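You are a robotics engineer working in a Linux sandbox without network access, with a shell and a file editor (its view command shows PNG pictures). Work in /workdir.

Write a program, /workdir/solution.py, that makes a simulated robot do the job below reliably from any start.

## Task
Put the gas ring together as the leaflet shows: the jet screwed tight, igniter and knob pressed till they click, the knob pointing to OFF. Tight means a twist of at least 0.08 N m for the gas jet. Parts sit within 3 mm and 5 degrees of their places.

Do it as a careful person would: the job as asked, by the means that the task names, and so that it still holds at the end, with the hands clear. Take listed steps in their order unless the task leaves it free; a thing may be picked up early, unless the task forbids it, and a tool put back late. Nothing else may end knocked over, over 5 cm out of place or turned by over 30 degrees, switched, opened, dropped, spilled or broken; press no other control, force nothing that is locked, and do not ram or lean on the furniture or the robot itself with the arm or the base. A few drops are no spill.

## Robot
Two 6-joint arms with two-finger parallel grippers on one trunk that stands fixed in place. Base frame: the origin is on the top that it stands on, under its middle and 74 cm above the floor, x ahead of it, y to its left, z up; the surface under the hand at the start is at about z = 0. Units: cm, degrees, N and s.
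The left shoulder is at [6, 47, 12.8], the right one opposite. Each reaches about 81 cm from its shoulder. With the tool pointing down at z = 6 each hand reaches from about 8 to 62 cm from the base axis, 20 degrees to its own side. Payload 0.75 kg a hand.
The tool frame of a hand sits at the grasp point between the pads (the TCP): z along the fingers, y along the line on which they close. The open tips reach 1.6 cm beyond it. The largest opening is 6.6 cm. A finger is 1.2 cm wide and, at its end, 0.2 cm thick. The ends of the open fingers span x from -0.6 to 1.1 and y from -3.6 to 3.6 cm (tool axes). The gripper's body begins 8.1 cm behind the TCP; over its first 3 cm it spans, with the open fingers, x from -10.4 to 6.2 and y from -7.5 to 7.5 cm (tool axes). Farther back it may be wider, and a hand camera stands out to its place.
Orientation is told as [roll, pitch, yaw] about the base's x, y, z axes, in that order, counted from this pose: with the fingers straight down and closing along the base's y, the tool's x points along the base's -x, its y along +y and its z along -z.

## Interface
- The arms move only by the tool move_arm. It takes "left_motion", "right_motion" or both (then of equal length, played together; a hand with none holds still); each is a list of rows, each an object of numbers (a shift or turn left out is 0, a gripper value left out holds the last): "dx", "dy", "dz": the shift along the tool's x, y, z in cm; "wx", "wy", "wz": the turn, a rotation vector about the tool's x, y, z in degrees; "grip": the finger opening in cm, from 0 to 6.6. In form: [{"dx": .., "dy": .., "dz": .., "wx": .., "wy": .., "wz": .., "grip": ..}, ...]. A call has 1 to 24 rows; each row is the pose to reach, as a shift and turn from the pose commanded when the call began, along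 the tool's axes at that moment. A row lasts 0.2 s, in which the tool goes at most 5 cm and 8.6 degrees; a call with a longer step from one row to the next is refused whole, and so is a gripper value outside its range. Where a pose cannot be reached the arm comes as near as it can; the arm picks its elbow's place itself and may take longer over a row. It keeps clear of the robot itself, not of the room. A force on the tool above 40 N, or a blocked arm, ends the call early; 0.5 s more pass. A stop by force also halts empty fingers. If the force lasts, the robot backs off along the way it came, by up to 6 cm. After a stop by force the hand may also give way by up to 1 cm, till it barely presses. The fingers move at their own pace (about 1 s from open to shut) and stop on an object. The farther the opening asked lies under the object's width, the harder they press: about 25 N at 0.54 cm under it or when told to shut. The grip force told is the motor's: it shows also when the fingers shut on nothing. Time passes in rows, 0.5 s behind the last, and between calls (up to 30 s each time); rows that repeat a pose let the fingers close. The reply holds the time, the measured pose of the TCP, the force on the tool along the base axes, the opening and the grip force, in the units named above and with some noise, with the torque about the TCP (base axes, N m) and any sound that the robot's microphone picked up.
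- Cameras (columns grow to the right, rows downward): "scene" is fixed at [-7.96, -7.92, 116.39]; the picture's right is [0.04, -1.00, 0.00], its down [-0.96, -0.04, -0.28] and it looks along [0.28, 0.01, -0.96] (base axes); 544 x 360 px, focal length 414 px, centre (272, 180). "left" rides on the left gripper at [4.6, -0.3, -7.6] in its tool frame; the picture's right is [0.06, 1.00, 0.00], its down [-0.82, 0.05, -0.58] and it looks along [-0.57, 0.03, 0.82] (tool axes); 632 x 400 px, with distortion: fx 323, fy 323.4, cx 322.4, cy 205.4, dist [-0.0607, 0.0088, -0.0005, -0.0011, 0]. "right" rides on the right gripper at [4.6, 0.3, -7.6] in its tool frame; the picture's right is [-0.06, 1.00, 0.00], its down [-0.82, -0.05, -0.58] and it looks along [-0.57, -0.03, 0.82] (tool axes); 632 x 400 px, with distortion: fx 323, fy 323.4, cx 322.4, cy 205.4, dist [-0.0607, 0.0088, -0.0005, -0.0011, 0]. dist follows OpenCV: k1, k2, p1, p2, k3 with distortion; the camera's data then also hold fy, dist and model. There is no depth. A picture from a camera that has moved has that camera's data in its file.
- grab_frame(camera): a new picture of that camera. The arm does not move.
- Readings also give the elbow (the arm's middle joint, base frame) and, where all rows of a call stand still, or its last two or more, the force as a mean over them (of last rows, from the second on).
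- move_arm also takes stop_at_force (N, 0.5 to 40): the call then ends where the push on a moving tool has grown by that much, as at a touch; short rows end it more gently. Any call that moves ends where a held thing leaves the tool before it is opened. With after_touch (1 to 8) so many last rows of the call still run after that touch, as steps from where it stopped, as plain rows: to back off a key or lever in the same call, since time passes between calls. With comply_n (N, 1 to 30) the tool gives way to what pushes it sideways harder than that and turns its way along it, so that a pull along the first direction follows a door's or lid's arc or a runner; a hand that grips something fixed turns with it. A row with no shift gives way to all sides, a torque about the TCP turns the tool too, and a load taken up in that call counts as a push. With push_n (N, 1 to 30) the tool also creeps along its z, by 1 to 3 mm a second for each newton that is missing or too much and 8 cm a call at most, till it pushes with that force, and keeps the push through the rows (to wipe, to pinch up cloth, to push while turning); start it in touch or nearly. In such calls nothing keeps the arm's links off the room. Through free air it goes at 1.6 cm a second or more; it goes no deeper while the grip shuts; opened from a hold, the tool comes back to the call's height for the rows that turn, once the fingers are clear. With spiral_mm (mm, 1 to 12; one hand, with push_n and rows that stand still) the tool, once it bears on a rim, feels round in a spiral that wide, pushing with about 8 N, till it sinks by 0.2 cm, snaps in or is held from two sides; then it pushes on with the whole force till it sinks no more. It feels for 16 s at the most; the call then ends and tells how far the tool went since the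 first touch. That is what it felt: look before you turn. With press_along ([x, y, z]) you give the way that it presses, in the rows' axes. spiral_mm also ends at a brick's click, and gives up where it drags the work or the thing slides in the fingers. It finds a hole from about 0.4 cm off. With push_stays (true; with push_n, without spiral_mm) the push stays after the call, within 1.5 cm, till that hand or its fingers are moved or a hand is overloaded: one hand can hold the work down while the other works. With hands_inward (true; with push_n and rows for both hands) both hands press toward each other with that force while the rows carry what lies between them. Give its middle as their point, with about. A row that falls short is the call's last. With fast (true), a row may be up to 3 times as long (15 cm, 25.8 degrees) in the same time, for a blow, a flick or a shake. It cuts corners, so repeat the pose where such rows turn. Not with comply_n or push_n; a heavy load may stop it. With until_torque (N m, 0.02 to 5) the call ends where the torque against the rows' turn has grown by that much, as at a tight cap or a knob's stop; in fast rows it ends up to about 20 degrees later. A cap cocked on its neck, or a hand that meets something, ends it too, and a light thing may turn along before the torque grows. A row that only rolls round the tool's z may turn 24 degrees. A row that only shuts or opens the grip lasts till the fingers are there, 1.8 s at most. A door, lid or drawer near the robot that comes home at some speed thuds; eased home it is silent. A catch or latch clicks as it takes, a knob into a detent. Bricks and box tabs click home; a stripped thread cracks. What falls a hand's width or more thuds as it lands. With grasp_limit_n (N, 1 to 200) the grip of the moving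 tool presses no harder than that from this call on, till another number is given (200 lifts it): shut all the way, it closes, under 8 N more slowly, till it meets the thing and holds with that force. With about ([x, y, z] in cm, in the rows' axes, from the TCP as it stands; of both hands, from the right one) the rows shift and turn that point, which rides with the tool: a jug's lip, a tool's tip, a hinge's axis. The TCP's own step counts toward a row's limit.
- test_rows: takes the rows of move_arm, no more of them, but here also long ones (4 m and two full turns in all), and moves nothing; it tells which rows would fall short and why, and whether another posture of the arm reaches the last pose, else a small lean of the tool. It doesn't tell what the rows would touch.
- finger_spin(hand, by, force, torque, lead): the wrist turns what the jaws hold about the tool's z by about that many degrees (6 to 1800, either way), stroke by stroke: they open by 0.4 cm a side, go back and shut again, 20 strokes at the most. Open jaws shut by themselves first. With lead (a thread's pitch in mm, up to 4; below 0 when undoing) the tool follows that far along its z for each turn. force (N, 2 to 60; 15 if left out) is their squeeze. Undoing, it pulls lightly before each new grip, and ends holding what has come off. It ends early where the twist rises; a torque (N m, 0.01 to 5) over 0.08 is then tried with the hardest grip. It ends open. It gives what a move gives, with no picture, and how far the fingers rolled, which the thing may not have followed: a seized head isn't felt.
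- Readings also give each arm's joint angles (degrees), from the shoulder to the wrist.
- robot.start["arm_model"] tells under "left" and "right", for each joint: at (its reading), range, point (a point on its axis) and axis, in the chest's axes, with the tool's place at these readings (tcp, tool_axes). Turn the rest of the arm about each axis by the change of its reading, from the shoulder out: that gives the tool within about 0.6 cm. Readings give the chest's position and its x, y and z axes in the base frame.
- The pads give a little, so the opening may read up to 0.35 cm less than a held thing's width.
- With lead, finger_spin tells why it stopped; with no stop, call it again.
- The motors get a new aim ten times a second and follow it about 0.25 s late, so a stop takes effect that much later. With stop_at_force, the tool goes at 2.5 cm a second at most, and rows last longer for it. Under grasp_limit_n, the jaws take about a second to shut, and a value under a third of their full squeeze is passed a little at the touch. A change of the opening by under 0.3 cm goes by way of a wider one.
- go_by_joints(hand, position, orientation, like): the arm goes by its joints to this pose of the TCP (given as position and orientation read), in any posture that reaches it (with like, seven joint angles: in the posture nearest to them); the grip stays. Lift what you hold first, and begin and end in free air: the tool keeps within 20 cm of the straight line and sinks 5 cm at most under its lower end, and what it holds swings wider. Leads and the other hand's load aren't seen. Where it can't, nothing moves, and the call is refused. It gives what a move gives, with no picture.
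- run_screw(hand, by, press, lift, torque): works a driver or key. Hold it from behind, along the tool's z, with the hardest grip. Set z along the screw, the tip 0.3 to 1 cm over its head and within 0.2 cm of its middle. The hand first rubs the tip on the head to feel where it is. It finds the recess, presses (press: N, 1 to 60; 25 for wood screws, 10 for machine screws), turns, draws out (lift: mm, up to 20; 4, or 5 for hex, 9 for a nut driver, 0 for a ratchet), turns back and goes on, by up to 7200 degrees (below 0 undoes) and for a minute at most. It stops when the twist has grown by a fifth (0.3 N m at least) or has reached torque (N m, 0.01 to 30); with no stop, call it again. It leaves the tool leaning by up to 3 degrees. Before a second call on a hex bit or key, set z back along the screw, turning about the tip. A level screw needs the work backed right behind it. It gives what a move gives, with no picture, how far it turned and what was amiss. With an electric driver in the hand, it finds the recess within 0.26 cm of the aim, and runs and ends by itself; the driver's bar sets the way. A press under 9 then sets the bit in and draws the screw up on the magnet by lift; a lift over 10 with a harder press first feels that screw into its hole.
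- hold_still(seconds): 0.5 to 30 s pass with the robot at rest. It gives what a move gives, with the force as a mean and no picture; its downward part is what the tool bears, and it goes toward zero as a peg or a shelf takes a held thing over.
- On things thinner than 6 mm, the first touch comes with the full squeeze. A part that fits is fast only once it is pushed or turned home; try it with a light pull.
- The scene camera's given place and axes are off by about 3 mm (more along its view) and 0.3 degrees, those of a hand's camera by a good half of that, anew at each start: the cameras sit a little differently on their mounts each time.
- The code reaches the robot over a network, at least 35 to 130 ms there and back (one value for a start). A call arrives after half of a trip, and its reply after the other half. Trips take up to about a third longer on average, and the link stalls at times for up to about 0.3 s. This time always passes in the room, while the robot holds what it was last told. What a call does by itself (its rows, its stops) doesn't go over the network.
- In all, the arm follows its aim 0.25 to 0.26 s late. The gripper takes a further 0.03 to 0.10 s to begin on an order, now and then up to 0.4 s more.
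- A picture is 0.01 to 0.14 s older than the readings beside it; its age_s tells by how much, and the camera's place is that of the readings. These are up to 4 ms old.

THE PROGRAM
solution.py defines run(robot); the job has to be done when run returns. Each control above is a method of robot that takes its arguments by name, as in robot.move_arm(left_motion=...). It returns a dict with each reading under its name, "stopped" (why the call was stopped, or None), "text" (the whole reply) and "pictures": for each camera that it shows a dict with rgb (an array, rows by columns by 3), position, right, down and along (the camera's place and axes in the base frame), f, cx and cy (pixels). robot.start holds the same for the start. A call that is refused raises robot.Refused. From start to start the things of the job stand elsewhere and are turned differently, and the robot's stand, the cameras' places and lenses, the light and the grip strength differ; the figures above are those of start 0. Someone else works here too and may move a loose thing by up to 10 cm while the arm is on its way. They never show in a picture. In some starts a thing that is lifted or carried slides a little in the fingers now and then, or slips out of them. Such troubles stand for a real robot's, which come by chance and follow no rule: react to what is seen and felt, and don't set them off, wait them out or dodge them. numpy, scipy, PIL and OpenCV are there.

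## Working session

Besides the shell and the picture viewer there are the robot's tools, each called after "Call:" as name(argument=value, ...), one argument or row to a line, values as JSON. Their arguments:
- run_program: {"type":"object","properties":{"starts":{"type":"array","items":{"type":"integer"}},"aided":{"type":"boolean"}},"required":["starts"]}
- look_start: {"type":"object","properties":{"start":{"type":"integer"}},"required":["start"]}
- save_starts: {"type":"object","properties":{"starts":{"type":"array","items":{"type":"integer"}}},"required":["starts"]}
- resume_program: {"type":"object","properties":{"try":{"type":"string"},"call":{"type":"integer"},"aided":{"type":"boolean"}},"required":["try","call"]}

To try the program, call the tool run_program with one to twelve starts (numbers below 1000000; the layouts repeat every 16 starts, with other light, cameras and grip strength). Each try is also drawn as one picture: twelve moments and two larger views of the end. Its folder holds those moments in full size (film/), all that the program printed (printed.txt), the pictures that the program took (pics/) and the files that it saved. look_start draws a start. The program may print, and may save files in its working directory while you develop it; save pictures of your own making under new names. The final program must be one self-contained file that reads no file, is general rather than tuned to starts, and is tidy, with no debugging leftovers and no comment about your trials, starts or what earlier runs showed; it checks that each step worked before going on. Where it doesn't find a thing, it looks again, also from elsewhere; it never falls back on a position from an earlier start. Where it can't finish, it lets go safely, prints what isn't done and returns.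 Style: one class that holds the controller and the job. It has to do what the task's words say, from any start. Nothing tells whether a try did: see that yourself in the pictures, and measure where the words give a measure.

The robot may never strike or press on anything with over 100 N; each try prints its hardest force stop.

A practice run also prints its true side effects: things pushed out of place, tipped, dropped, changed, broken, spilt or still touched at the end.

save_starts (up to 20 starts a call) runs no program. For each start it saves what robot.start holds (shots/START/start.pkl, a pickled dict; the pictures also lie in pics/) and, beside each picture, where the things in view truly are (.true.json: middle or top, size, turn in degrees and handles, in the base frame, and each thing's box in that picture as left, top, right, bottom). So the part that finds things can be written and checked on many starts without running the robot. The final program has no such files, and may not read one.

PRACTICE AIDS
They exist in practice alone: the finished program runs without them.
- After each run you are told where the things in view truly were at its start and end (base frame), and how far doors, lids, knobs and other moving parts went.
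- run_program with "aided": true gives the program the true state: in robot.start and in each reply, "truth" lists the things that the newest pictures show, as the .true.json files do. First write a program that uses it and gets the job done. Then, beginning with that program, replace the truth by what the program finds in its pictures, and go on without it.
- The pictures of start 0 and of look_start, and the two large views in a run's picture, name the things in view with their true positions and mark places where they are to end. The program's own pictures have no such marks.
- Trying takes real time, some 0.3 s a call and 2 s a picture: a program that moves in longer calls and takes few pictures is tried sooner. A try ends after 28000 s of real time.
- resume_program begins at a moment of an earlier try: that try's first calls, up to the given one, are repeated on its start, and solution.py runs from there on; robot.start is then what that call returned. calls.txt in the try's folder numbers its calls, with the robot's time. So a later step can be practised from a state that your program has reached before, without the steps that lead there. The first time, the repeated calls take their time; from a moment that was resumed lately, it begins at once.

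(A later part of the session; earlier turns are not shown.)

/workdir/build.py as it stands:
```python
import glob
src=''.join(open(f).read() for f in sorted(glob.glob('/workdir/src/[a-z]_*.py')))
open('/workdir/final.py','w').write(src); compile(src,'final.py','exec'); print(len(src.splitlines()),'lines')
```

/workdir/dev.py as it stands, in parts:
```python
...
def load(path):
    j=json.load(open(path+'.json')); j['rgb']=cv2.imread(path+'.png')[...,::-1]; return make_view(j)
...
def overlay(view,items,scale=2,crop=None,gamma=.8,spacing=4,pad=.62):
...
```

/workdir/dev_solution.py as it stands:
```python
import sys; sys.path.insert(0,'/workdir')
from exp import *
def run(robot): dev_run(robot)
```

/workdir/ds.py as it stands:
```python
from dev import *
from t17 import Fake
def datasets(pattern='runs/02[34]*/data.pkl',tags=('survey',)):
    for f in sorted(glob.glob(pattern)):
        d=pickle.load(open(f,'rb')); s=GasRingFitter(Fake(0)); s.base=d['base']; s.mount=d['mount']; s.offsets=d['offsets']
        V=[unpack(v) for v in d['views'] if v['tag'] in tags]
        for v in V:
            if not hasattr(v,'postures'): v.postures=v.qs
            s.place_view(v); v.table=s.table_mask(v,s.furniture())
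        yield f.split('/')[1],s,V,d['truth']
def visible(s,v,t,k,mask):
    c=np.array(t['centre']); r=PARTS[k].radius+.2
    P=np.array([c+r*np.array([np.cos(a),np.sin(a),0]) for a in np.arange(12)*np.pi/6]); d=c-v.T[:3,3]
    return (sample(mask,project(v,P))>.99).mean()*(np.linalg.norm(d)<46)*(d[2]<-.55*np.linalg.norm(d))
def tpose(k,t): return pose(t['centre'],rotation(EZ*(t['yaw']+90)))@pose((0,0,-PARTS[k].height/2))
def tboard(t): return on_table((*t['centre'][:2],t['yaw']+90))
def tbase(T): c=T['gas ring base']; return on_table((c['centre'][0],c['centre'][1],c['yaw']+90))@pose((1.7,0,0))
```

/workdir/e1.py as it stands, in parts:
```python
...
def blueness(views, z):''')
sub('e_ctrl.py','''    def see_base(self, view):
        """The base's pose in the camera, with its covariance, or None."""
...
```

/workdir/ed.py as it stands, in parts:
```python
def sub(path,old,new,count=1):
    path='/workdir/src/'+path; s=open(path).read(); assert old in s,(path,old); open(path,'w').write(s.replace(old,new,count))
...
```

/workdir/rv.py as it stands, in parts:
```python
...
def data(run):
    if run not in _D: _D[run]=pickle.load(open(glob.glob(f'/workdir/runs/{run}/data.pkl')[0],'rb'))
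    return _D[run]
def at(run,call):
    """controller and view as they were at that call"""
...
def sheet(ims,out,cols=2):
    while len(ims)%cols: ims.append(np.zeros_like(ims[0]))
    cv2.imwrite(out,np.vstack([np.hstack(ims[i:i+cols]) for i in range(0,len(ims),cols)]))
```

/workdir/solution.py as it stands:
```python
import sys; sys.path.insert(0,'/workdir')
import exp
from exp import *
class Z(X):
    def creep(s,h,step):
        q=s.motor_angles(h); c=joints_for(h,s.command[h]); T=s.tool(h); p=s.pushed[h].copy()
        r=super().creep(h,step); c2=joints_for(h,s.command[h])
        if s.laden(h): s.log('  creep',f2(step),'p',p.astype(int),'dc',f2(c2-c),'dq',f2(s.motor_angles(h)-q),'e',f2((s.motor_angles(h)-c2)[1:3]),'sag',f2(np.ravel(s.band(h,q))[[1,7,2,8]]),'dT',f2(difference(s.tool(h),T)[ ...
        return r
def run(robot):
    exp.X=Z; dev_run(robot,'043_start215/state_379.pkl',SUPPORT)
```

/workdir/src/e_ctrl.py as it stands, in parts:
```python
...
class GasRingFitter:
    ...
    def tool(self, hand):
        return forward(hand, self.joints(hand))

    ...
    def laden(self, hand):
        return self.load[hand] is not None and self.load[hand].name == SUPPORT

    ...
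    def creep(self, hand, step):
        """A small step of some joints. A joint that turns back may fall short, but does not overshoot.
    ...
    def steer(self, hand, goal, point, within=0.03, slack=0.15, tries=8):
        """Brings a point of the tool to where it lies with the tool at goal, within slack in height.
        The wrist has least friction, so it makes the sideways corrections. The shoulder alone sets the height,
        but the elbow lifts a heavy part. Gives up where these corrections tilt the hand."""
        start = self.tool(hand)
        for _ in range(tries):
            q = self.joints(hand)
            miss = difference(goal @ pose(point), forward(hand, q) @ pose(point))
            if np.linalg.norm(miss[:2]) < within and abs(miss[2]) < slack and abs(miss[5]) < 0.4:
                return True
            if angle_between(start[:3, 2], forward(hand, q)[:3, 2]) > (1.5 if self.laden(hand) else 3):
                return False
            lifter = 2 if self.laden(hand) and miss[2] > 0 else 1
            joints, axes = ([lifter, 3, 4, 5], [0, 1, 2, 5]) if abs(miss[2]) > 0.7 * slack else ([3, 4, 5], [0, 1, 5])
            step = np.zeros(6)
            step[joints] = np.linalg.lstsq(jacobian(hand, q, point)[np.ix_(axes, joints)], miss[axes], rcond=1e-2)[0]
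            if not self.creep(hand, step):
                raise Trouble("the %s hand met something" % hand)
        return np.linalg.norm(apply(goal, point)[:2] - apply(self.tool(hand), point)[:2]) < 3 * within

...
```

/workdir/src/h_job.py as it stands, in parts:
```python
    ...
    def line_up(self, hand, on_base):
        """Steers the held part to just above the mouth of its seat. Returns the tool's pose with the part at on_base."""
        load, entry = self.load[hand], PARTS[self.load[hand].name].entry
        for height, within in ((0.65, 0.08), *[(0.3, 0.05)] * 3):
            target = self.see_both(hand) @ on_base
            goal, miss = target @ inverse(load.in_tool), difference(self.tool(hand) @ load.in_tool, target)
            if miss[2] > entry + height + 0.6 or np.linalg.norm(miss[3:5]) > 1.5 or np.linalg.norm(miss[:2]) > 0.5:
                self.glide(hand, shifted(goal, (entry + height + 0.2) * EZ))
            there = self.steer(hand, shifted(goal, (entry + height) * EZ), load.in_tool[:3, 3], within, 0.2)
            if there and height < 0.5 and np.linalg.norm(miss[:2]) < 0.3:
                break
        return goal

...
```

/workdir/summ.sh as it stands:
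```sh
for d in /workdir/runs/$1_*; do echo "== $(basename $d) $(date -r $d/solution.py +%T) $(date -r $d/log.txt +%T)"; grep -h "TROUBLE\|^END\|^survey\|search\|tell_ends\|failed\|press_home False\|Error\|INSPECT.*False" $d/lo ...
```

```bash
cd /workdir && cut -c1-250 runs/047_start215/log.txt | head -50
```

```text
CHECKPOINT 379 pan support t=538 real=0
located pan support #384 [32.58 28.03 1.16] 
approach pan support left tilt -5 cost 0.9 pad [0.35 1.05] goal [32.00 3.93 6.12] T0 real=13
  down q0.83  miss [-0.02 -0.04 -0.07 -0.21 -0.09 0.29] #393 F[1.90 -1.10 -0.50] w6.20
  load q0.85 s0.92 [0.12 0.01 -0.07 0.12 0.07 -0.11]  #396 F[0.60 -0.80 -8.00] w4.78
  load q0.81 s0.94 [0.01 -0.01 -0.01 -0.11 0.05 -0.00]  #398 F[0.60 -0.30 -4.40] w4.78
     base [-0.01 0.19 -0.03 0.03 -0.08 0.11]
      SEEN [-0.20 -0.30 2.55] y-0.7 t0.3 
  creep [0.00 0.00 -0.70 -0.49 0.96 0.27] p [-1 -1  1  1 -1 -1] dc [-0.00 -0.00 -1.55 -0.96 0.96 0.40] dq [-0.17 -0.03 -1.57 -0.65 1.42 -0.04] e [2.55 0.94] sag [1.42 0.96 1.27 0.83] dT [0.36 0.15 0.84] #400 F[-0.60 1.20 -6.90] w4.78
  creep [0.00 0.58 0.00 0.52 0.34 0.16] p [-1 -1 -1 -1  1  1] dc [0.00 2.33 -0.00 0.67 0.43 0.16] dq [0.04 0.65 -0.03 0.20 -0.02 0.69] e [0.87 0.92] sag [1.42 0.96 1.27 0.83] dT [-0.08 -0.07 -0.60] #401 F[-0.20 0.40 -5.10] w4.78
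  creep [0.00 0.00 0.00 0.24 0.37 -0.49] p [-1  1 -1  1  1  1] dc [0.00 0.00 0.00 0.24 0.37 -0.53] dq [-0.06 0.07 -0.06 0.47 0.27 -0.51] e [0.94 0.85] sag [1.43 0.96 1.27 0.83] dT [-0.13 -0.01 -0.03] #402 F[-1.80 3.70 -5.90] w4.78
  creep [0.00 0.00 0.00 -0.11 0.16 -0.03] p [-1  1 -1  1  1 -1] dc [0.00 0.00 0.00 -0.50 0.16 -0.06] dq [-0.09 0.14 0.10 -0.37 0.50 -0.37] e [1.08 0.96] sag [1.43 0.96 1.26 0.83] dT [0.04 0.30 -0.20] #403 F[-2.90 4.70 -5.80] w4.78
  creep [0.00 0.00 -0.44 0.47 -0.01 0.24] p [-1  1 -1 -1  1 -1] dc [0.00 -0.00 -0.44 0.51 -0.00 0.24] dq [-0.05 0.07 -0.17 0.42 0.08 0.02] e [1.15 1.22] sag [1.43 0.96 1.26 0.83] dT [-0.06 -0.09 0.03] #404 F[-2.10 4.30 -6.00] w4.78
  creep [0.00 0.00 -0.36 0.15 -0.00 0.19] p [-1  1 -1  1  1  1] dc [-0.00 0.00 -0.36 0.15 -0.00 0.19] dq [0.05 0.04 -0.43 -0.03 0.09 0.26] e [1.19 1.16] sag [1.43 0.96 1.26 0.83] dT [0.05 -0.12 0.19] #405 F[-2.60 2.90 -7.00] w4.78
     steer True 6 [0.01 0.03 -0.02 0.94 0.66 0.02] dq [-0.28 0.94 -2.15 0.05 2.33 0.05]
  load q0.80 s0.93 [0.00 -0.00 -0.01 0.02 0.00 -0.01]  #406 F[-2.60 2.90 -7.00] w4.78
     base [-0.01 0.06 0.09 -0.06 -0.08 0.07]
      SEEN [0.06 -0.07 0.92] y-0.0 t1.2 
  creep [0.00 0.26 0.00 0.01 0.05 0.05] p [-1  1 -1  1  1  1] dc [0.00 0.26 0.00 0.00 0.10 0.05] dq [0.01 -0.00 0.01 -0.02 -0.16 0.21] e [0.92 1.17] sag [1.43 0.96 1.26 0.83] dT [0.03 -0.04 -0.00] #407 F[-1.00 1.20 -5.60] w4.78
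  creep [0.00 0.26 0.00 0.01 0.19 -0.15] p [-1  1 -1  1  1  1] dc [-0.00 0.26 0.00 0.00 0.19 -0.48] dq [-0.03 0.06 0.02 0.15 -0.07 -0.25] e [0.72 1.19] sag [1.43 0.96 1.26 0.83] dT [-0.01 -0.03 -0.06] #408 F[0.70 -1.20 -4.70] w4.78
  creep [0.00 0.20 0.00 -0.08 0.25 0.06] p [-1  1 -1  1  1 -1] dc [0.00 0.20 0.00 -0.46 0.25 0.23] dq [0.03 0.13 0.04 -0.04 0.33 -0.08] e [0.65 1.23] sag [1.43 0.96 1.26 0.83] dT [-0.09 0.10 -0.15] #409 F[-1.50 2.10 -5.60] w4.78
  creep [0.00 0.00 0.00 -0.10 -0.11 0.17] p [-1  1 -1 -1  1  1] dc [0.00 0.00 0.00 -0.10 -0.80 0.17] dq [0.05 0.20 -0.08 -0.28 0.03 0.17] e [0.85 1.15] sag [1.43 0.96 1.26 0.83] dT [0.05 0.02 -0.15] #410 F[-3.90 4.10 -5.20] w4.78
  creep [0.00 0.00 0.00 0.08 -0.11 0.05] p [-1  1 -1 -1 -1  1] dc [0.00 0.00 0.00 0.23 -0.11 0.05] dq [0.03 -0.08 0.17 0.05 -0.59 -0.18] e [0.78 1.32] sag [1.43 0.96 1.26 0.83] dT [0.05 -0.14 -0.01] #411 F[-3.80 4.60 -3.80] w4.78
  creep [0.00 0.00 -0.27 -0.04 0.60 0.27] p [-1  1 -1  1 -1  1] dc [0.00 0.00 -0.27 -0.37 0.60 0.27] dq [0.01 0.18 -0.62 -0.15 0.71 0.54] e [0.96 0.96] sag [1.43 0.97 1.26 0.83] dT [0.02 0.04 0.15] #412 F[-3.80 4.40 -7.30] w4.78
  creep [0.00 0.00 0.00 0.08 0.22 -0.24] p [-1  1 -1 -1  1  1] dc [0.00 0.00 0.00 0.27 0.30 -0.59] dq [-0.08 -0.06 0.13 0.08 -0.14 -0.29] e [0.90 1.10] sag [1.43 0.97 1.26 0.83] dT [0.04 0.03 -0.01] #413 F[-1.10 1.40 -6.00] w4.78
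  creep [0.00 0.00 0.00 0.19 0.23 -0.05] p [-1  1 -1  1  1 -1] dc [-0.00 0.00 0.00 0.19 0.23 -0.10] dq [-0.03 0.04 -0.04 0.08 0.06 -0.04] e [0.94 1.06] sag [1.43 0.97 1.26 0.83] dT [0.00 0.01 -0.02] #414 F[2.40 -1.00 -4.60] w4.78
     steer True 8 [0.12 -0.02 -0.01 1.35 0.76 0.04] dq [-0.02 0.47 -0.37 -0.13 0.19 0.09]
  lined up [0.12 -0.02 0.69 1.35 0.76 0.04] #414 F[2.40 -1.00 -4.60] w4.78
  lowered -0.03 [-0.03 -0.04 -0.03 -0.41 0.07 -0.12] #416 F[3.10 -4.90 -0.60] w4.78 
  load q0.77 s0.90 [-0.01 0.00 0.01 0.00 0.28 -0.11]  #417 F[3.10 -4.90 -0.60] w4.78
     base [-0.00 0.01 0.08 -0.06 -0.06 0.04]
      SEEN [-0.02 -0.05 -0.02] y-0.1 t0.1 
  press_home True #417 F[3.10 -4.90 -0.60] w4.78
     base [0.04 -0.04 0.09 -0.03 -0.07 -0.08]
INSPECT pan support #421 q0.78 SEEN [0.05 -0.13 -0.04] y0.2 t0.1  True
END t=588 real=96 calls 422 cpu=5 mem=153 7
```

```bash
cd /workdir && python - <<'EOF'
from ed import *
sub('h_job.py','''        for height, within in ((0.65, 0.08), *[(0.3, 0.05)] * 3):''','''        first, last = ((0.75, 0.14), (0.45, 0.09)) if self.laden(hand) else ((0.65, 0.08), (0.3, 0.05))
        for height, within in (first, last, last, last):''')
sub('e_ctrl.py','''            if not self.creep(hand, step):''','''            if not self.creep(hand, step / max(np.abs(step[:3]).max() / 1.2, 1)):''')
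EOF
python build.py && cp dev_solution.py solution.py && python -c "import exp"
```

```text
2151 lines
```

Call:
run_program(
  starts=[221,224,225,227,231,232,237,239],
)

```text
start 221: the program ran to its end; ended at 587 s after 430 calls; force stops 0; side effects: none; picture: runs/048_start221/film.png
truly, at the start (base frame, cm): gas ring base middle [35.0, 9.0, 3.8], turned -90.0 degrees; drip bowl middle [45.2, -24.7, 1.9], turned -160.0 degrees; burner body middle [16.4, -21.5, 1.7], turned -100.0 degrees; flame crown middle [30.9, -32.6, 1.7], turned 114.0 degrees; burner cover middle [20.8, -7.4, 0.7], turned 176.0 degrees; pan support middle [40.9, 40.0, 3.4], turned -105.0 degrees; gas jet middle [15.6, 35.2, 0.9], turned 129.0 degrees; igniter middle [38.5, 26.2, 1.7], turned 139.0 degrees; control knob middle [22.4, 38.7, 2.2], turned -28.0 degrees; blue board middle [36.5, -20.5, 0.5], turned -78.0 degrees; leaflet middle [60.5, 9.0, 13.3], turned -90.0 degrees; blue board middle [36.8, 42.1, 1.0], turned -105.0 degrees
truly, at the end (base frame, cm): gas ring base middle [35.0, 9.1, 3.8], turned -90.0 degrees; drip bowl middle [36.7, 9.1, 5.5], turned -91.0 degrees; burner body middle [36.6, 9.1, 6.3], turned 35.0 degrees; flame crown middle [36.7, 9.1, 8.1], turned -20.0 degrees; burner cover middle [36.7, 9.1, 8.8], turned 176.0 degrees; pan support middle [36.7, 9.1, 8.4], turned -180.0 degrees; igniter middle [33.0, 9.1, 6.4], turned 153.0 degrees; control knob middle [24.2, 9.0, 7.4], turned -90.0 degrees; blue board middle [36.8, 42.1, 1.0], turned -105.0 degrees; blue board middle [36.5, -20.5, 0.5], turned -78.0 degrees; leaflet middle [60.5, 9.0, 13.3], turned -90.0 degrees
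The gas ring is put together.

start 224: the program ran to its end; ended at 721 s after 515 calls; force stops 0; side effects: none; picture: runs/048_start224/film.png
truly, at the start (base frame, cm): gas ring base middle [35.0, -6.0, 3.8], turned -90.0 degrees; drip bowl middle [45.4, -42.7, 1.9], turned -170.0 degrees; burner body middle [17.5, -25.4, 1.7], turned -57.0 degrees; flame crown middle [22.4, -43.5, 1.7], turned -23.0 degrees; burner cover middle [25.0, -54.6, 0.9], turned -160.0 degrees; pan support middle [41.1, 32.6, 2.9], turned 155.0 degrees; control knob middle [15.4, 32.8, 1.2], turned 121.0 degrees; blue board middle [33.6, -38.7, 0.5], turned -84.0 degrees; blue board middle [34.4, 25.1, 1.0], turned -95.0 degrees; leaflet middle [61.6, -3.4, 13.3], turned -92.0 degrees
truly, at the end (base frame, cm): gas ring base middle [35.0, -6.0, 3.8], turned -90.0 degrees; drip bowl middle [36.6, -6.0, 5.5], turned -89.0 degrees; burner body middle [36.7, -6.0, 6.3], turned -76.0 degrees; flame crown middle [36.7, -6.1, 8.1], turned -5.0 degrees; burner cover middle [36.7, -6.0, 8.8], turned -41.0 degrees; pan support middle [36.7, -6.0, 8.4], turned 90.0 degrees; igniter middle [33.0, -6.0, 6.4], turned 161.0 degrees; control knob middle [24.2, -6.0, 7.4], turned -90.0 degrees; blue board middle [33.6, -38.7, 0.5], turned -84.0 degrees; blue board middle [34.4, 25.1, 1.0], turned -95.0 degrees
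The gas ring is put together.

start 225: the program ran to its end; ended at 777 s after 529 calls; force stops 0; side effects: none; picture: runs/048_start225/film.png
truly, at the start (base frame, cm): gas ring base middle [30.0, -6.0, 3.8], turned -90.0 degrees; drip bowl middle [38.6, -44.0, 1.9], turned -91.0 degrees; burner body middle [13.1, -23.7, 2.7], turned 81.0 degrees; flame crown middle [30.2, -57.3, 0.7], turned 99.0 degrees; burner cover middle [9.8, -12.6, 0.7], turned -115.0 degrees; pan support middle [35.8, 24.3, 3.4], turned -103.0 degrees; gas jet middle [15.4, 16.0, 0.9], turned -64.0 degrees; control knob middle [18.3, 40.8, 1.8], turned 49.0 degrees; blue board middle [31.6, 26.3, 1.0], turned -103.0 degrees; leaflet middle [56.8, -3.6, 13.3], turned -89.0 degrees; blue board middle [28.4, -33.4, 0.5], turned -84.0 degrees
truly, at the end (base frame, cm): gas ring base middle [30.0, -6.0, 3.8], turned -90.0 degrees; drip bowl middle [31.7, -6.0, 5.5], turned -89.0 degrees; flame crown middle [31.7, -5.9, 8.1], turned 119.0 degrees; burner cover middle [31.7, -5.9, 8.8], turned -84.0 degrees; pan support middle [31.7, -5.9, 8.4], turned -180.0 degrees; igniter middle [28.0, -6.0, 6.4], turned -85.0 degrees; control knob middle [19.2, -6.0, 7.4], turned -92.0 degrees; blue board middle [28.4, -33.4, 0.5], turned -84.0 degrees; blue board middle [31.6, 26.3, 1.0], turned -103.0 degrees; leaflet middle [56.8, -3.6, 13.3], turned -89.0 degrees
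The gas ring is put together.

start 227: the program ran to its end; ended at 858 s after 368 calls; force stops 0; side effects: none; picture: runs/048_start227/film.png
truly, at the start (base frame, cm): gas ring base middle [35.0, -1.5, 3.8], turned -92.0 degrees; drip bowl middle [36.2, -46.3, 1.9], turned -69.0 degrees; burner body middle [19.6, -31.7, 2.7], turned 152.0 degrees; flame crown middle [13.6, -11.1, 0.7], turned 133.0 degrees; burner cover middle [21.6, -46.4, 1.7], turned 101.0 degrees; pan support middle [37.1, 28.9, 3.4], turned -95.0 degrees; gas jet middle [29.0, 46.2, 0.9], turned -150.0 degrees; igniter middle [45.4, 13.6, 0.5], turned -12.0 degrees; control knob middle [20.9, 14.8, 1.2], turned -98.0 degrees; leaflet middle [60.5, -1.0, 13.3], turned -90.0 degrees; blue board middle [34.2, -34.8, 0.5], turned -82.0 degrees; blue board middle [32.7, 30.2, 1.0], turned -95.0 degrees
truly, at the end (base frame, cm): gas ring base middle [34.9, -1.6, 3.8], turned -92.0 degrees; drip bowl middle [36.6, -1.6, 5.5], turned -92.0 degrees; burner body middle [19.6, -31.7, 2.7], turned 152.0 degrees; flame crown middle [13.6, -11.1, 0.7], turned 133.0 degrees; burner cover middle [21.6, -46.4, 1.7], turned 101.0 degrees; pan support middle [37.1, 28.9, 3.4], turned -95.0 degrees; gas jet middle [36.6, -1.6, 6.5], turned -157.0 degrees; igniter middle [24.7, 3.4, 6.5], turned -152.0 degrees; control knob middle [20.9, 14.8, 1.2], turned -98.0 degrees; leaflet middle [60.5, -1.0, 13.3], turned -90.0 degrees; blue board middle [32.7, 30.2, 1.0], turned -95.0 degrees; blue board middle [34.2, -34.8, 0.5], turned -82.0 degrees
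^^^^^^^^^^^^^^^^^^^^^^^^^^^^^^^^^^^^^^^^
  File "/tmp/_all_1000.py", line 1006, in play
    reply = self.note(self.robot.move_arm(**{hand + "_motion": rows}, **options))
  File "/workdir/exp.py", line 16, in note
    s.ncall+=1; s.upd(r); s.guard()
                          ~~~~~~~^^
  File "/workdir/exp.py", line 11, in guard
    if time.time()-s.t0>s.LIMIT or s.ntrouble>s.TROUBLES or os.path.exists('/workdir/STOP'): raise SystemError('dev guard')
                                                                                             ^^^^^^^^^^^^^^^^^^^^^^^^^^^^^^
SystemError: dev guard

start 231: the program ran to its end; ended at 687 s after 481 calls; force stops 0; side effects: none; picture: runs/048_start231/film.png
truly, at the start (base frame, cm): gas ring base middle [30.0, 4.0, 3.8], turned -90.0 degrees; drip bowl middle [33.9, -20.7, 1.9], turned 25.0 degrees; burner body middle [24.1, -42.5, 2.2], turned -92.0 degrees; flame crown middle [37.3, -35.5, 1.7], turned 64.0 degrees; burner cover middle [10.3, -9.3, 0.7], turned 4.0 degrees; pan support middle [32.5, 28.1, 3.4], turned -18.0 degrees; control knob middle [24.8, 48.8, 1.9], turned -33.0 degrees; blue board middle [31.5, 33.5, 1.0], turned -102.0 degrees; leaflet middle [55.5, 4.0, 13.3], turned -90.0 degrees; blue board middle [31.5, -25.5, 0.5], turned -78.0 degrees
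truly, at the end (base frame, cm): gas ring base middle [30.0, 4.0, 3.8], turned -90.0 degrees; drip bowl middle [31.7, 4.0, 5.5], turned -90.0 degrees; burner cover middle [31.8, 4.1, 8.8], turned -26.0 degrees; pan support middle [31.7, 4.1, 8.4], turned -90.0 degrees; igniter middle [28.0, 4.0, 6.4], turned 84.0 degrees; control knob middle [19.2, 4.0, 7.4], turned -90.0 degrees; blue board middle [31.5, 33.4, 1.0], turned -102.0 degrees; blue board middle [31.5, -25.5, 0.5], turned -78.0 degrees; leaflet middle [55.5, 4.0, 13.3], turned -90.0 degrees
The gas ring is put together.

start 232: the program ran to its end; ended at 590 s after 419 calls; force stops 0; side effects: none; picture: runs/048_start232/film.png
truly, at the start (base frame, cm): gas ring base middle [28.3, -6.3, 3.8], turned -92.0 degrees; drip bowl middle [38.8, -46.9, 1.9], turned -108.0 degrees; burner body middle [20.8, -49.1, 2.7], turned -143.0 degrees; flame crown middle [24.2, -31.4, 1.7], turned 24.0 degrees; burner cover middle [14.1, -25.3, 1.4], turned 18.0 degrees; pan support middle [36.9, 30.0, 2.9], turned 22.0 degrees; gas jet middle [32.8, 10.2, 0.9], turned -135.0 degrees; control knob middle [10.9, 14.4, 1.2], turned 71.0 degrees; blue board middle [28.7, -38.0, 0.5], turned -87.0 degrees; blue board middle [29.7, 24.6, 1.0], turned -90.0 degrees; leaflet middle [56.4, -4.9, 13.3], turned -90.0 degrees
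truly, at the end (base frame, cm): gas ring base middle [28.3, -6.3, 3.8], turned -92.0 degrees; drip bowl middle [30.0, -6.4, 5.5], turned -93.0 degrees; burner body middle [30.0, -6.3, 6.3], turned -176.0 degrees; flame crown middle [30.0, -6.3, 8.1], turned 44.0 degrees; burner cover middle [30.0, -6.3, 8.8], turned -35.0 degrees; pan support middle [29.9, -6.3, 8.4], turned -2.0 degrees; igniter middle [26.3, -6.2, 6.4], turned -6.0 degrees; control knob middle [17.5, -5.9, 7.4], turned -93.0 degrees; blue board middle [28.7, -38.0, 0.5], turned -87.0 degrees; blue board middle [29.7, 24.6, 1.0], turned -90.0 degrees; leaflet middle [56.4, -4.9, 13.3], turned -90.0 degrees
The gas ring is put together.

start 237: the program ran to its end; ended at 582 s after 411 calls; force stops 0; side effects: none; picture: runs/048_start237/film.png
truly, at the start (base frame, cm): gas ring base middle [35.0, 9.0, 3.8], turned -90.0 degrees; drip bowl middle [45.2, -24.7, 1.9], turned -160.0 degrees; burner body middle [16.4, -21.5, 1.7], turned -100.0 degrees; flame crown middle [30.9, -32.6, 1.7], turned 114.0 degrees; burner cover middle [20.8, -7.4, 0.7], turned 176.0 degrees; pan support middle [40.9, 40.0, 3.4], turned -105.0 degrees; gas jet middle [15.6, 35.2, 0.9], turned 129.0 degrees; igniter middle [38.5, 26.2, 1.7], turned 139.0 degrees; control knob middle [22.4, 38.7, 2.2], turned -28.0 degrees; blue board middle [36.8, 42.1, 1.0], turned -105.0 degrees; blue board middle [36.5, -20.5, 0.5], turned -78.0 degrees; leaflet middle [60.5, 9.0, 13.3], turned -90.0 degrees
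truly, at the end (base frame, cm): gas ring base middle [35.0, 9.1, 3.8], turned -90.0 degrees; drip bowl middle [36.6, 9.1, 5.5], turned -89.0 degrees; burner body middle [36.7, 9.1, 6.3], turned 34.0 degrees; flame crown middle [36.7, 9.1, 8.1], turned -21.0 degrees; burner cover middle [36.7, 9.0, 8.8], turned -168.0 degrees; pan support middle [36.7, 9.0, 8.4], turned -180.0 degrees; igniter middle [33.0, 9.1, 6.4], turned 154.0 degrees; control knob middle [24.2, 9.1, 7.4], turned -90.0 degrees; blue board middle [36.8, 42.1, 1.0], turned -105.0 degrees; blue board middle [36.5, -20.5, 0.5], turned -78.0 degrees; leaflet middle [60.5, 9.0, 13.3], turned -90.0 degrees
The gas ring is put together.

start 239: the program ran to its end; ended at 598 s after 308 calls; force stops 3, the hardest at 46 N; side effects: none; picture: runs/048_start239/film.png
truly, at the start (base frame, cm): gas ring base middle [33.8, 8.3, 3.8], turned -91.0 degrees; drip bowl middle [51.5, -28.3, 1.9], turned -38.0 degrees; burner body middle [17.8, -17.0, 1.7], turned -7.0 degrees; flame crown middle [29.8, -10.8, 1.7], turned 118.0 degrees; burner cover middle [24.6, -36.2, 1.7], turned -127.0 degrees; pan support middle [38.5, 36.2, 3.4], turned -99.0 degrees; igniter middle [22.9, 54.4, 0.5], turned 171.0 degrees; control knob middle [15.7, 27.2, 1.2], turned 167.0 degrees; blue board middle [36.6, -22.3, 0.5], turned -81.0 degrees; leaflet middle [61.2, 9.7, 13.3], turned -88.0 degrees; blue board middle [34.2, 37.9, 1.0], turned -99.0 degrees
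truly, at the end (base frame, cm): gas ring base middle [33.8, 8.4, 3.8], turned -90.0 degrees; drip bowl middle [35.5, 8.2, 5.5], turned -92.0 degrees; burner body middle [17.8, -17.0, 1.7], turned -7.0 degrees; flame crown middle [29.8, -10.8, 1.7], turned 118.0 degrees; burner cover middle [24.6, -36.2, 1.7], turned -127.0 degrees; pan support middle [38.5, 36.2, 3.4], turned -99.0 degrees; igniter middle [23.3, 13.3, 6.5], turned 30.0 degrees; control knob middle [15.7, 27.2, 1.2], turned 167.0 degrees; blue board middle [34.2, 37.9, 1.0], turned -99.0 degrees; blue board middle [36.6, -22.3, 0.5], turned -81.0 degrees; leaflet middle [61.2, 9.7, 13.3], turned -88.0 degrees
Not fitted: igniter, burner body, flame crown, burner cover, pan support, control knob (the igniter cannot be gripped where it lies).
```

```bash
cd /workdir; bash summ.sh 048 | cut -c1-170
```

```text
== 048_start221 03:35:07 03:52:35
survey: wall-base 63.7 boards 2 missing []
END t=587 real=1047 calls 430 cpu=80 mem=296 8
68:t=115 159:t=265 200:t=313 235:t=346 284:t=401 327:t=464 365:t=510 390:t=539 
288F 288F 288F 227T 1T 2T 15F 15F g33
== 048_start224 03:35:07 03:54:49
survey: wall-base 63.7 boards 2 missing []
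  tell_ends [0.12 0.99 0.06] [0.15 0.99 0.04] #75
!! TROUBLE in try_part #80 the left hand met something on its way down
  tell_ends [0.13 0.99 0.06] [0.15 0.99 0.02] #88
INSPECT gas jet #114 q0.74 SEEN [-12.19 5.14 0.53] y-119.7 t1.2  False
!! TROUBLE in try_part #404 the pan support slipped out of the fingers
!! TROUBLE in try_part #464 the control knob slipped out of the fingers
  examine failed control knob #469 2 [27.57 1.47 8.12] 
  search control knob #469-471 [23.32 10.88 0.12] 
END t=721 real=1181 calls 515 cpu=115 mem=280 8
68:t=123 200:t=340 237:t=380 267:t=412 304:t=455 353:t=505 388:t=544 444:t=607 
288F 288F 288F 221T 5T 2T 15F 15F g33
== 048_start225 03:35:06 03:57:53
survey: wall-base 64.2 boards 2 missing []
!! TROUBLE in try_part #169 the drip bowl slipped out of the fingers
!! TROUBLE in try_part #181 the drip bowl slipped out of the fingers
!! TROUBLE in try_part #200 the drip bowl slipped out of the fingers
  examine failed drip bowl #205 2 [34.58 -27.66 1.00] 
  search drip bowl #205-207 [37.44 -40.06 0.94] 
  press_home False #497 F[-0.40 0.20 0.70] w1.27
END t=777 real=1365 calls 529 cpu=110 mem=282 8
71:t=128 156:t=293 253:t=398 291:t=455 330:t=502 367:t=544 411:t=586 442:t=640 
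288F 288F 288F 209T 4T 3T 15F 15F g33
== 048_start227 03:35:31 03:57:08
survey: wall-base 64.1 boards 2 missing []
  tell_ends [-0.87 -0.49 -0.00] [-0.88 -0.48 -0.02] #95
INSPECT gas jet #95 q0.55 SEEN [-12.28 4.65 0.44] y30.6 t90.4  False
!! TROUBLE in try_part #228 the igniter is not where it was
  examine failed igniter #232 2 [45.76 15.30 0.46] 
!! TROUBLE in try_part #236 the igniter cannot be gripped where it lies
!! TROUBLE in try_part #241 the igniter cannot be gripped where it lies
!! TROUBLE in try_part #246 the igniter cannot be gripped where it lies
  examine failed igniter #279 2 [25.58 1.98 6.37] 
  search igniter #279-285 [35.65 -0.54 4.66] 
INSPECT igniter #289 q0.43 SEEN [3.08 0.35 0.32] y3.3 t9.8  False
!! TROUBLE in try_part #291 the igniter is not where it was
  examine failed igniter #295 2 [36.25 -1.40 5.01] 
  examine failed igniter #299 2 [35.90 -0.29 6.52] 
  examine failed igniter #303 2 [41.36 1.91 5.23] 
  search igniter #303-307 [42.00 2.16 5.08] 
  examine failed igniter #312 2 [42.00 2.16 5.08] 
  examine failed igniter #316 2 [45.39 17.11 1.29] 
  search igniter #316-322 [32.84 -1.55 5.37] 
INSPECT igniter #326 q0.23 SEEN [-0.21 0.52 0.55] y-3.1 t25.5  False
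!! TROUBLE in inspect #326 the igniter does not show where it was put
  examine failed igniter #326 2 [32.84 -1.55 5.37] 
!! TROUBLE in try_part #326 the igniter was not found
INSPECT igniter #330 q0.18 SEEN [-0.21 0.52 0.55] y-3.1 t25.5  False
!! TROUBLE in inspect #330 the igniter does not show where it was put
  examine failed igniter #330 2 [32.88 -1.55 5.37] 
INSPECT igniter #334 q0.18 SEEN [0.46 -0.09 0.64] y14.3 t2.9  False
!! TROUBLE in inspect #334 the igniter does not show where it was put
  examine failed igniter #334 2 [33.42 -1.64 5.30] 
  examine failed igniter #339 2 [29.24 -7.84 7.63] 
  examine failed igniter #344 2 [37.56 0.56 5.21] 
  search igniter #344-351 [40.41 2.71 5.20] 
  examine failed igniter #356 2 [40.41 2.71 5.20] 
  search igniter #356-358 [40.38 2.60 5.25] 
  examine failed igniter #362 2 [40.38 2.60 5.25] 
  examine failed igniter #367 2 [42.80 -4.89 6.26] 
!! TROUBLE in try_part #367 the igniter was not found
    if time.time()-s.t0>s.LIMIT or s.ntrouble>s.TROUBLES or os.path.exists('/workdir/STOP'): raise SystemError('dev guard')
SystemError: dev guard
END t=849 real=1295 calls 368 cpu=305 mem=281 2
67:t=114 184:t=338 221:t=382 
288F 288F 288F 288F 206T 2T 1T 15F 15F g33
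== 048_start231 03:35:27 03:54:50
survey: wall-base 63.2 boards 2 missing []
INSPECT burner body #287 q0.36 SEEN [-0.03 -0.04 0.32] y45.7 t6.4  False
INSPECT burner body #291 q0.47 SEEN [-0.04 0.01 0.23] y46.4 t5.5  False
INSPECT burner body #291 q0.47 SEEN [-0.04 0.01 0.23] y49.2 t5.5  False
END t=687 real=1162 calls 481 cpu=98 mem=297 8
70:t=134 160:t=285 206:t=339 235:t=383 330:t=501 365:t=540 405:t=582 442:t=632 
288F 288F 288F 277T 1T 1T 15F 15F g21
== 048_start232 03:35:06 03:51:28
survey: wall-base 64.0 boards 2 missing []
!! TROUBLE in try_part #240 the right arm was stopped on its way
END t=590 real=981 calls 419 cpu=85 mem=278 8
68:t=117 168:t=288 205:t=330 233:t=372 275:t=431 309:t=464 345:t=498 374:t=531 
288F 288F 288F 208T 24F 2T 5T 7T 15F 15F g24
== 048_start237 03:35:31 03:51:15
survey: wall-base 63.2 boards 2 missing []
INSPECT flame crown #309 q0.79 SEEN [-0.01 0.06 0.02] y-135.0 t3.5  False
END t=582 real=942 calls 411 cpu=69 mem=254 8
62:t=106 176:t=279 213:t=329 246:t=364 276:t=403 316:t=462 345:t=503 370:t=532 
288F 288F 288F 234T 23F 1T 24F 2T 2T 5T 15F 15F g25
== 048_start239 03:35:25 03:50:35
survey: wall-base 64.3 boards 2 missing []
  shut_on failed #208 F[0.80 0.70 1.70] w2.80
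!! TROUBLE in try_part #208 the fingers did not close on the igniter
!! TROUBLE in try_part #214 the igniter cannot be gripped where it lies
!! TROUBLE in try_part #218 the igniter cannot be gripped where it lies
  shut_on failed #235 F[-0.50 0.20 0.20] w2.79
!! TROUBLE in try_part #235 the fingers did not close on the igniter
!! TROUBLE in try_part #248 the left hand met something
!! TROUBLE in try_part #255 the igniter cannot be gripped where it lies
!! TROUBLE in try_part #269 the left hand met something
!! TROUBLE in try_part #275 the igniter cannot be gripped where it lies
!! TROUBLE in try_part #279 the igniter cannot be gripped where it lies
END t=598 real=909 calls 308 cpu=187 mem=263 2
61:t=112 150:t=256 191:t=309 
287F 287F 288F 224T 1T 2T 15F 14F g33
```

```bash
cd /workdir && awk '/CHECKPOINT.*igniter/,0' runs/048_start239/log.txt | grep -v "^     base" | cut -c1-190 | head -70
```

```text
CHECKPOINT 191 igniter t=309 real=476
located igniter #195 [22.98 53.01 0.33] 
approach igniter left tilt 55 cost 7.2 pad [0.35 1.42] goal [31.85 8.55 4.66] T0 real=487
  down q0.68  miss [0.07 -0.09 0.10 -0.38 0.24 0.52] #206 F[0.30 -0.60 29.60] w2.74
    #207 t=329.2 ['stopped in row 1 (left hand): the force on the tool passed its limit at 40 N (the readings are from after the stop); the commanded pose is now the measured one']
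  shut_on failed #208 F[0.80 0.70 1.70] w2.80
!! TROUBLE in try_part #208 the fingers did not close on the igniter
located igniter #214 [23.03 52.84 0.10] 
!! TROUBLE in try_part #214 the igniter cannot be gripped where it lies
located igniter #218 [22.77 52.85 0.10] 
!! TROUBLE in try_part #218 the igniter cannot be gripped where it lies
located igniter #222 [22.98 53.09 0.11] 
approach igniter left tilt 50 cost 7.9 pad [0.35 1.42] goal [31.85 8.55 4.66] T0 real=587
  down q0.68  miss [0.04 -0.06 0.13 -0.71 -1.04 -0.51] #233 F[-2.20 -0.40 27.00] w2.76
    #234 t=401.5 ['stopped in row 1 (left hand): the force on the tool passed its limit at 40 N (the readings are from after the stop); the commanded pose is now the measured one']
  shut_on failed #235 F[-0.50 0.20 0.20] w2.79
!! TROUBLE in try_part #235 the fingers did not close on the igniter
located igniter #241 [22.97 52.98 0.13] 
approach igniter left tilt -90 cost 5.1 pad [0.35 1.25] goal [22.57 14.82 6.50] T90 real=638
    #248 t=438.1 ['stopped in row 1 (left hand): the force on the tool passed its limit at 46 N (the readings are from after the stop); the commanded pose is now the measured one']
  down q0.81  miss [0.04 0.02 0.31 0.00 0.08 -0.52] #248 F[-3.60 -2.00 11.00] w2.90
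!! TROUBLE in try_part #248 the left hand met something
located igniter #255 [22.89 52.87 0.24] 
!! TROUBLE in try_part #255 the igniter cannot be gripped where it lies
located igniter #259 [22.97 52.95 0.19] 
approach igniter left tilt -90 cost 6.5 pad [0.35 1.25] goal [22.57 14.82 6.50] T90 real=724
    #269 t=498.4 ["left hand out of reach, approached as far as the arm can: row 1 (row 1: the arm would meet the robot's body; short by 0.5 cm and 2.0 degrees)"]
  down q0.81  miss [0.21 -0.04 0.23 0.03 -0.23 0.30] #269 F[-7.60 -8.00 34.50] w2.78
!! TROUBLE in try_part #269 the left hand met something
located igniter #275 [22.97 52.72 0.18] 
!! TROUBLE in try_part #275 the igniter cannot be gripped where it lies
located igniter #279 [22.82 52.86 0.22] 
!! TROUBLE in try_part #279 the igniter cannot be gripped where it lies
located igniter #283 [22.95 53.00 0.12] 
approach igniter left tilt -90 cost 7.6 pad [0.35 1.25] goal [22.57 14.82 6.50] T90 real=845
  down q0.84  miss [-0.01 0.01 0.12 0.17 -0.22 -0.32] #293 F[-2.00 -1.50 11.90] w2.81
  load q0.67 s0.81 [0.11 0.00 -0.06 -0.00 0.01 0.53]  #296 F[-0.30 -1.00 -1.30] w0.86
  load q0.73 s0.86 [-0.04 0.00 0.07 -0.00 1.20 -0.11]  #300 F[-0.40 1.40 0.50] w0.86
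  lowered 0.44 [0.06 0.01 0.43 -0.46 -0.02 -0.41] #304 F[-1.30 2.10 17.50] w0.86 
END t=598 real=909 calls 308 cpu=187 mem=263 2
```

```bash
cd /workdir && awk '/CHECKPOINT.*igniter/,0' runs/048_start227/log.txt | grep -v "^     base" | cut -c1-170 | head -24; grep -h -A12 "CHECKPOINT.*igniter" runs/039_start19/log.txt runs/039_start51/log.txt runs/043_start211/log.txt runs/044_start223/log.txt | grep "approach\|located" | cut -c1-150; cat > t74.py <<'EOF'
from rv import *
run='048_start227'
ims=[]
print([(p['call'],p['tag'][:8]) for p in data(run)['views'] if 222<p['call']<286])
for c in [p['call'] for p in data(run)['views'] if 268<p['call']<286]:
    s,v=at(run,c)
    l=s.load[v.hand]; T=v.tool@l.in_tool if l else s.places.get(IGNITER)
    ims.append(overlay(v,[(PARTS[IGNITER].solids,T)],crop=400,pad=3.5))
sheet(ims[:6],'v/a.png',3)
EOF
python t74.py
```

```text
CHECKPOINT 221 igniter t=382 real=576
located igniter #226 [45.76 15.30 0.46] 
approach igniter left tilt -90 cost 2.3 pad [0.35 1.25] goal [24.03 5.04 6.50] T90 real=595
  down q0.05  miss [-0.67 0.09 4.05 -0.15 -0.39 -0.39] #228 F[0.10 0.10 1.10] w2.80
!! TROUBLE in try_part #228 the igniter is not where it was
  examine failed igniter #232 2 [45.76 15.30 0.46] 
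located igniter #236 [48.69 14.59 0.39] 
!! TROUBLE in try_part #236 the igniter cannot be gripped where it lies
located igniter #241 [48.72 14.68 0.40] 
!! TROUBLE in try_part #241 the igniter cannot be gripped where it lies
located igniter #246 [48.78 14.44 0.46] 
!! TROUBLE in try_part #246 the igniter cannot be gripped where it lies
located igniter #251 [48.73 14.67 0.46] 
approach igniter left tilt 85 cost 5.6 pad [0.35 1.25] goal [25.59 2.06 6.50] T90 real=783
  down q0.83  miss [-0.03 -0.07 0.25 0.47 -0.59 -0.49] #262 F[-7.00 5.30 15.10] w2.88
  load q0.54 s0.62 [0.08 -0.00 -0.05 -0.00 -0.12 -0.03]  #265 F[0.00 0.30 -2.50] w0.88
  load q0.64 s0.74 [-0.07 0.00 0.06 0.01 1.30 0.21]  #268 F[-1.20 3.10 -1.20] w0.88
  lowered 0.42 [-0.04 -0.01 0.44 -0.48 -0.22 0.14] #272 F[-1.50 2.50 14.50] w0.88 
  examine failed igniter #279 2 [25.58 1.98 6.37] 
  search igniter #279-285 [35.65 -0.54 4.66] 
INSPECT igniter #289 q0.43 SEEN [3.08 0.35 0.32] y3.3 t9.8  False
located igniter #289 [36.25 -1.40 5.01] 
approach igniter left tilt -5 cost 1.2 pad [0.35 1.05] goal [33.03 -1.35 4.66] T0 real=909
  down q0.26  miss [-0.05 -0.02 3.92 0.09 -0.24 -0.27] #291 F[-2.00 3.90 -0.50] w2.79
located igniter #229 [46.00 15.39 0.40] 
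approach igniter left tilt -90 cost 2.1 pad [0.35 1.25] goal [24.23 5.11 6.50] T90 real=620
located igniter #255 [24.61 5.20 6.43] 
approach igniter right tilt 45 cost 5.8 pad [0.35 1.42] goal [33.21 -1.43 4.66] T0 real=671
located igniter #256 [45.78 15.34 0.57] 
approach igniter left tilt -85 cost 3.1 pad [0.35 1.25] goal [23.94 5.10 6.50] T90 real=738
located igniter #285 [23.76 5.29 6.45] 
approach igniter right tilt 45 cost 5.8 pad [0.35 1.42] goal [32.95 -1.36 4.66] T0 real=801
located igniter #222 [45.75 15.41 0.51] 
approach igniter left tilt -90 cost 2.1 pad [0.35 1.25] goal [24.05 5.17 6.50] T90 real=765
located igniter #250 [23.87 5.18 6.46] 
approach igniter right tilt 45 cost 5.9 pad [0.35 1.42] goal [33.02 -1.35 4.66] T0 real=840
located igniter #217 [22.88 52.80 0.09] 
approach igniter left tilt 55 cost 7.3 pad [0.35 1.42] goal [31.87 8.50 4.66] T0 real=799
[(224, 'locate i'), (226, 'locate i'), (228, 'approach'), (230, 'locate i'), (232, 'locate i'), (234, 'locate i'), (236, 'locate i'), (238, 'locate i'), (241, 'locate i'), (243, 'locate i'), (246, 'locate i'), (248, 'locate i'), (251, 'locate i'), (253, 'approach'), (258, 'approach'), (265, 'approach'), (268, 'held ign'), (277, 'locate i'), (279, 'locate i'), (281, 'locate i'), (283, 'locate i'), (285, 'locate i')]
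```

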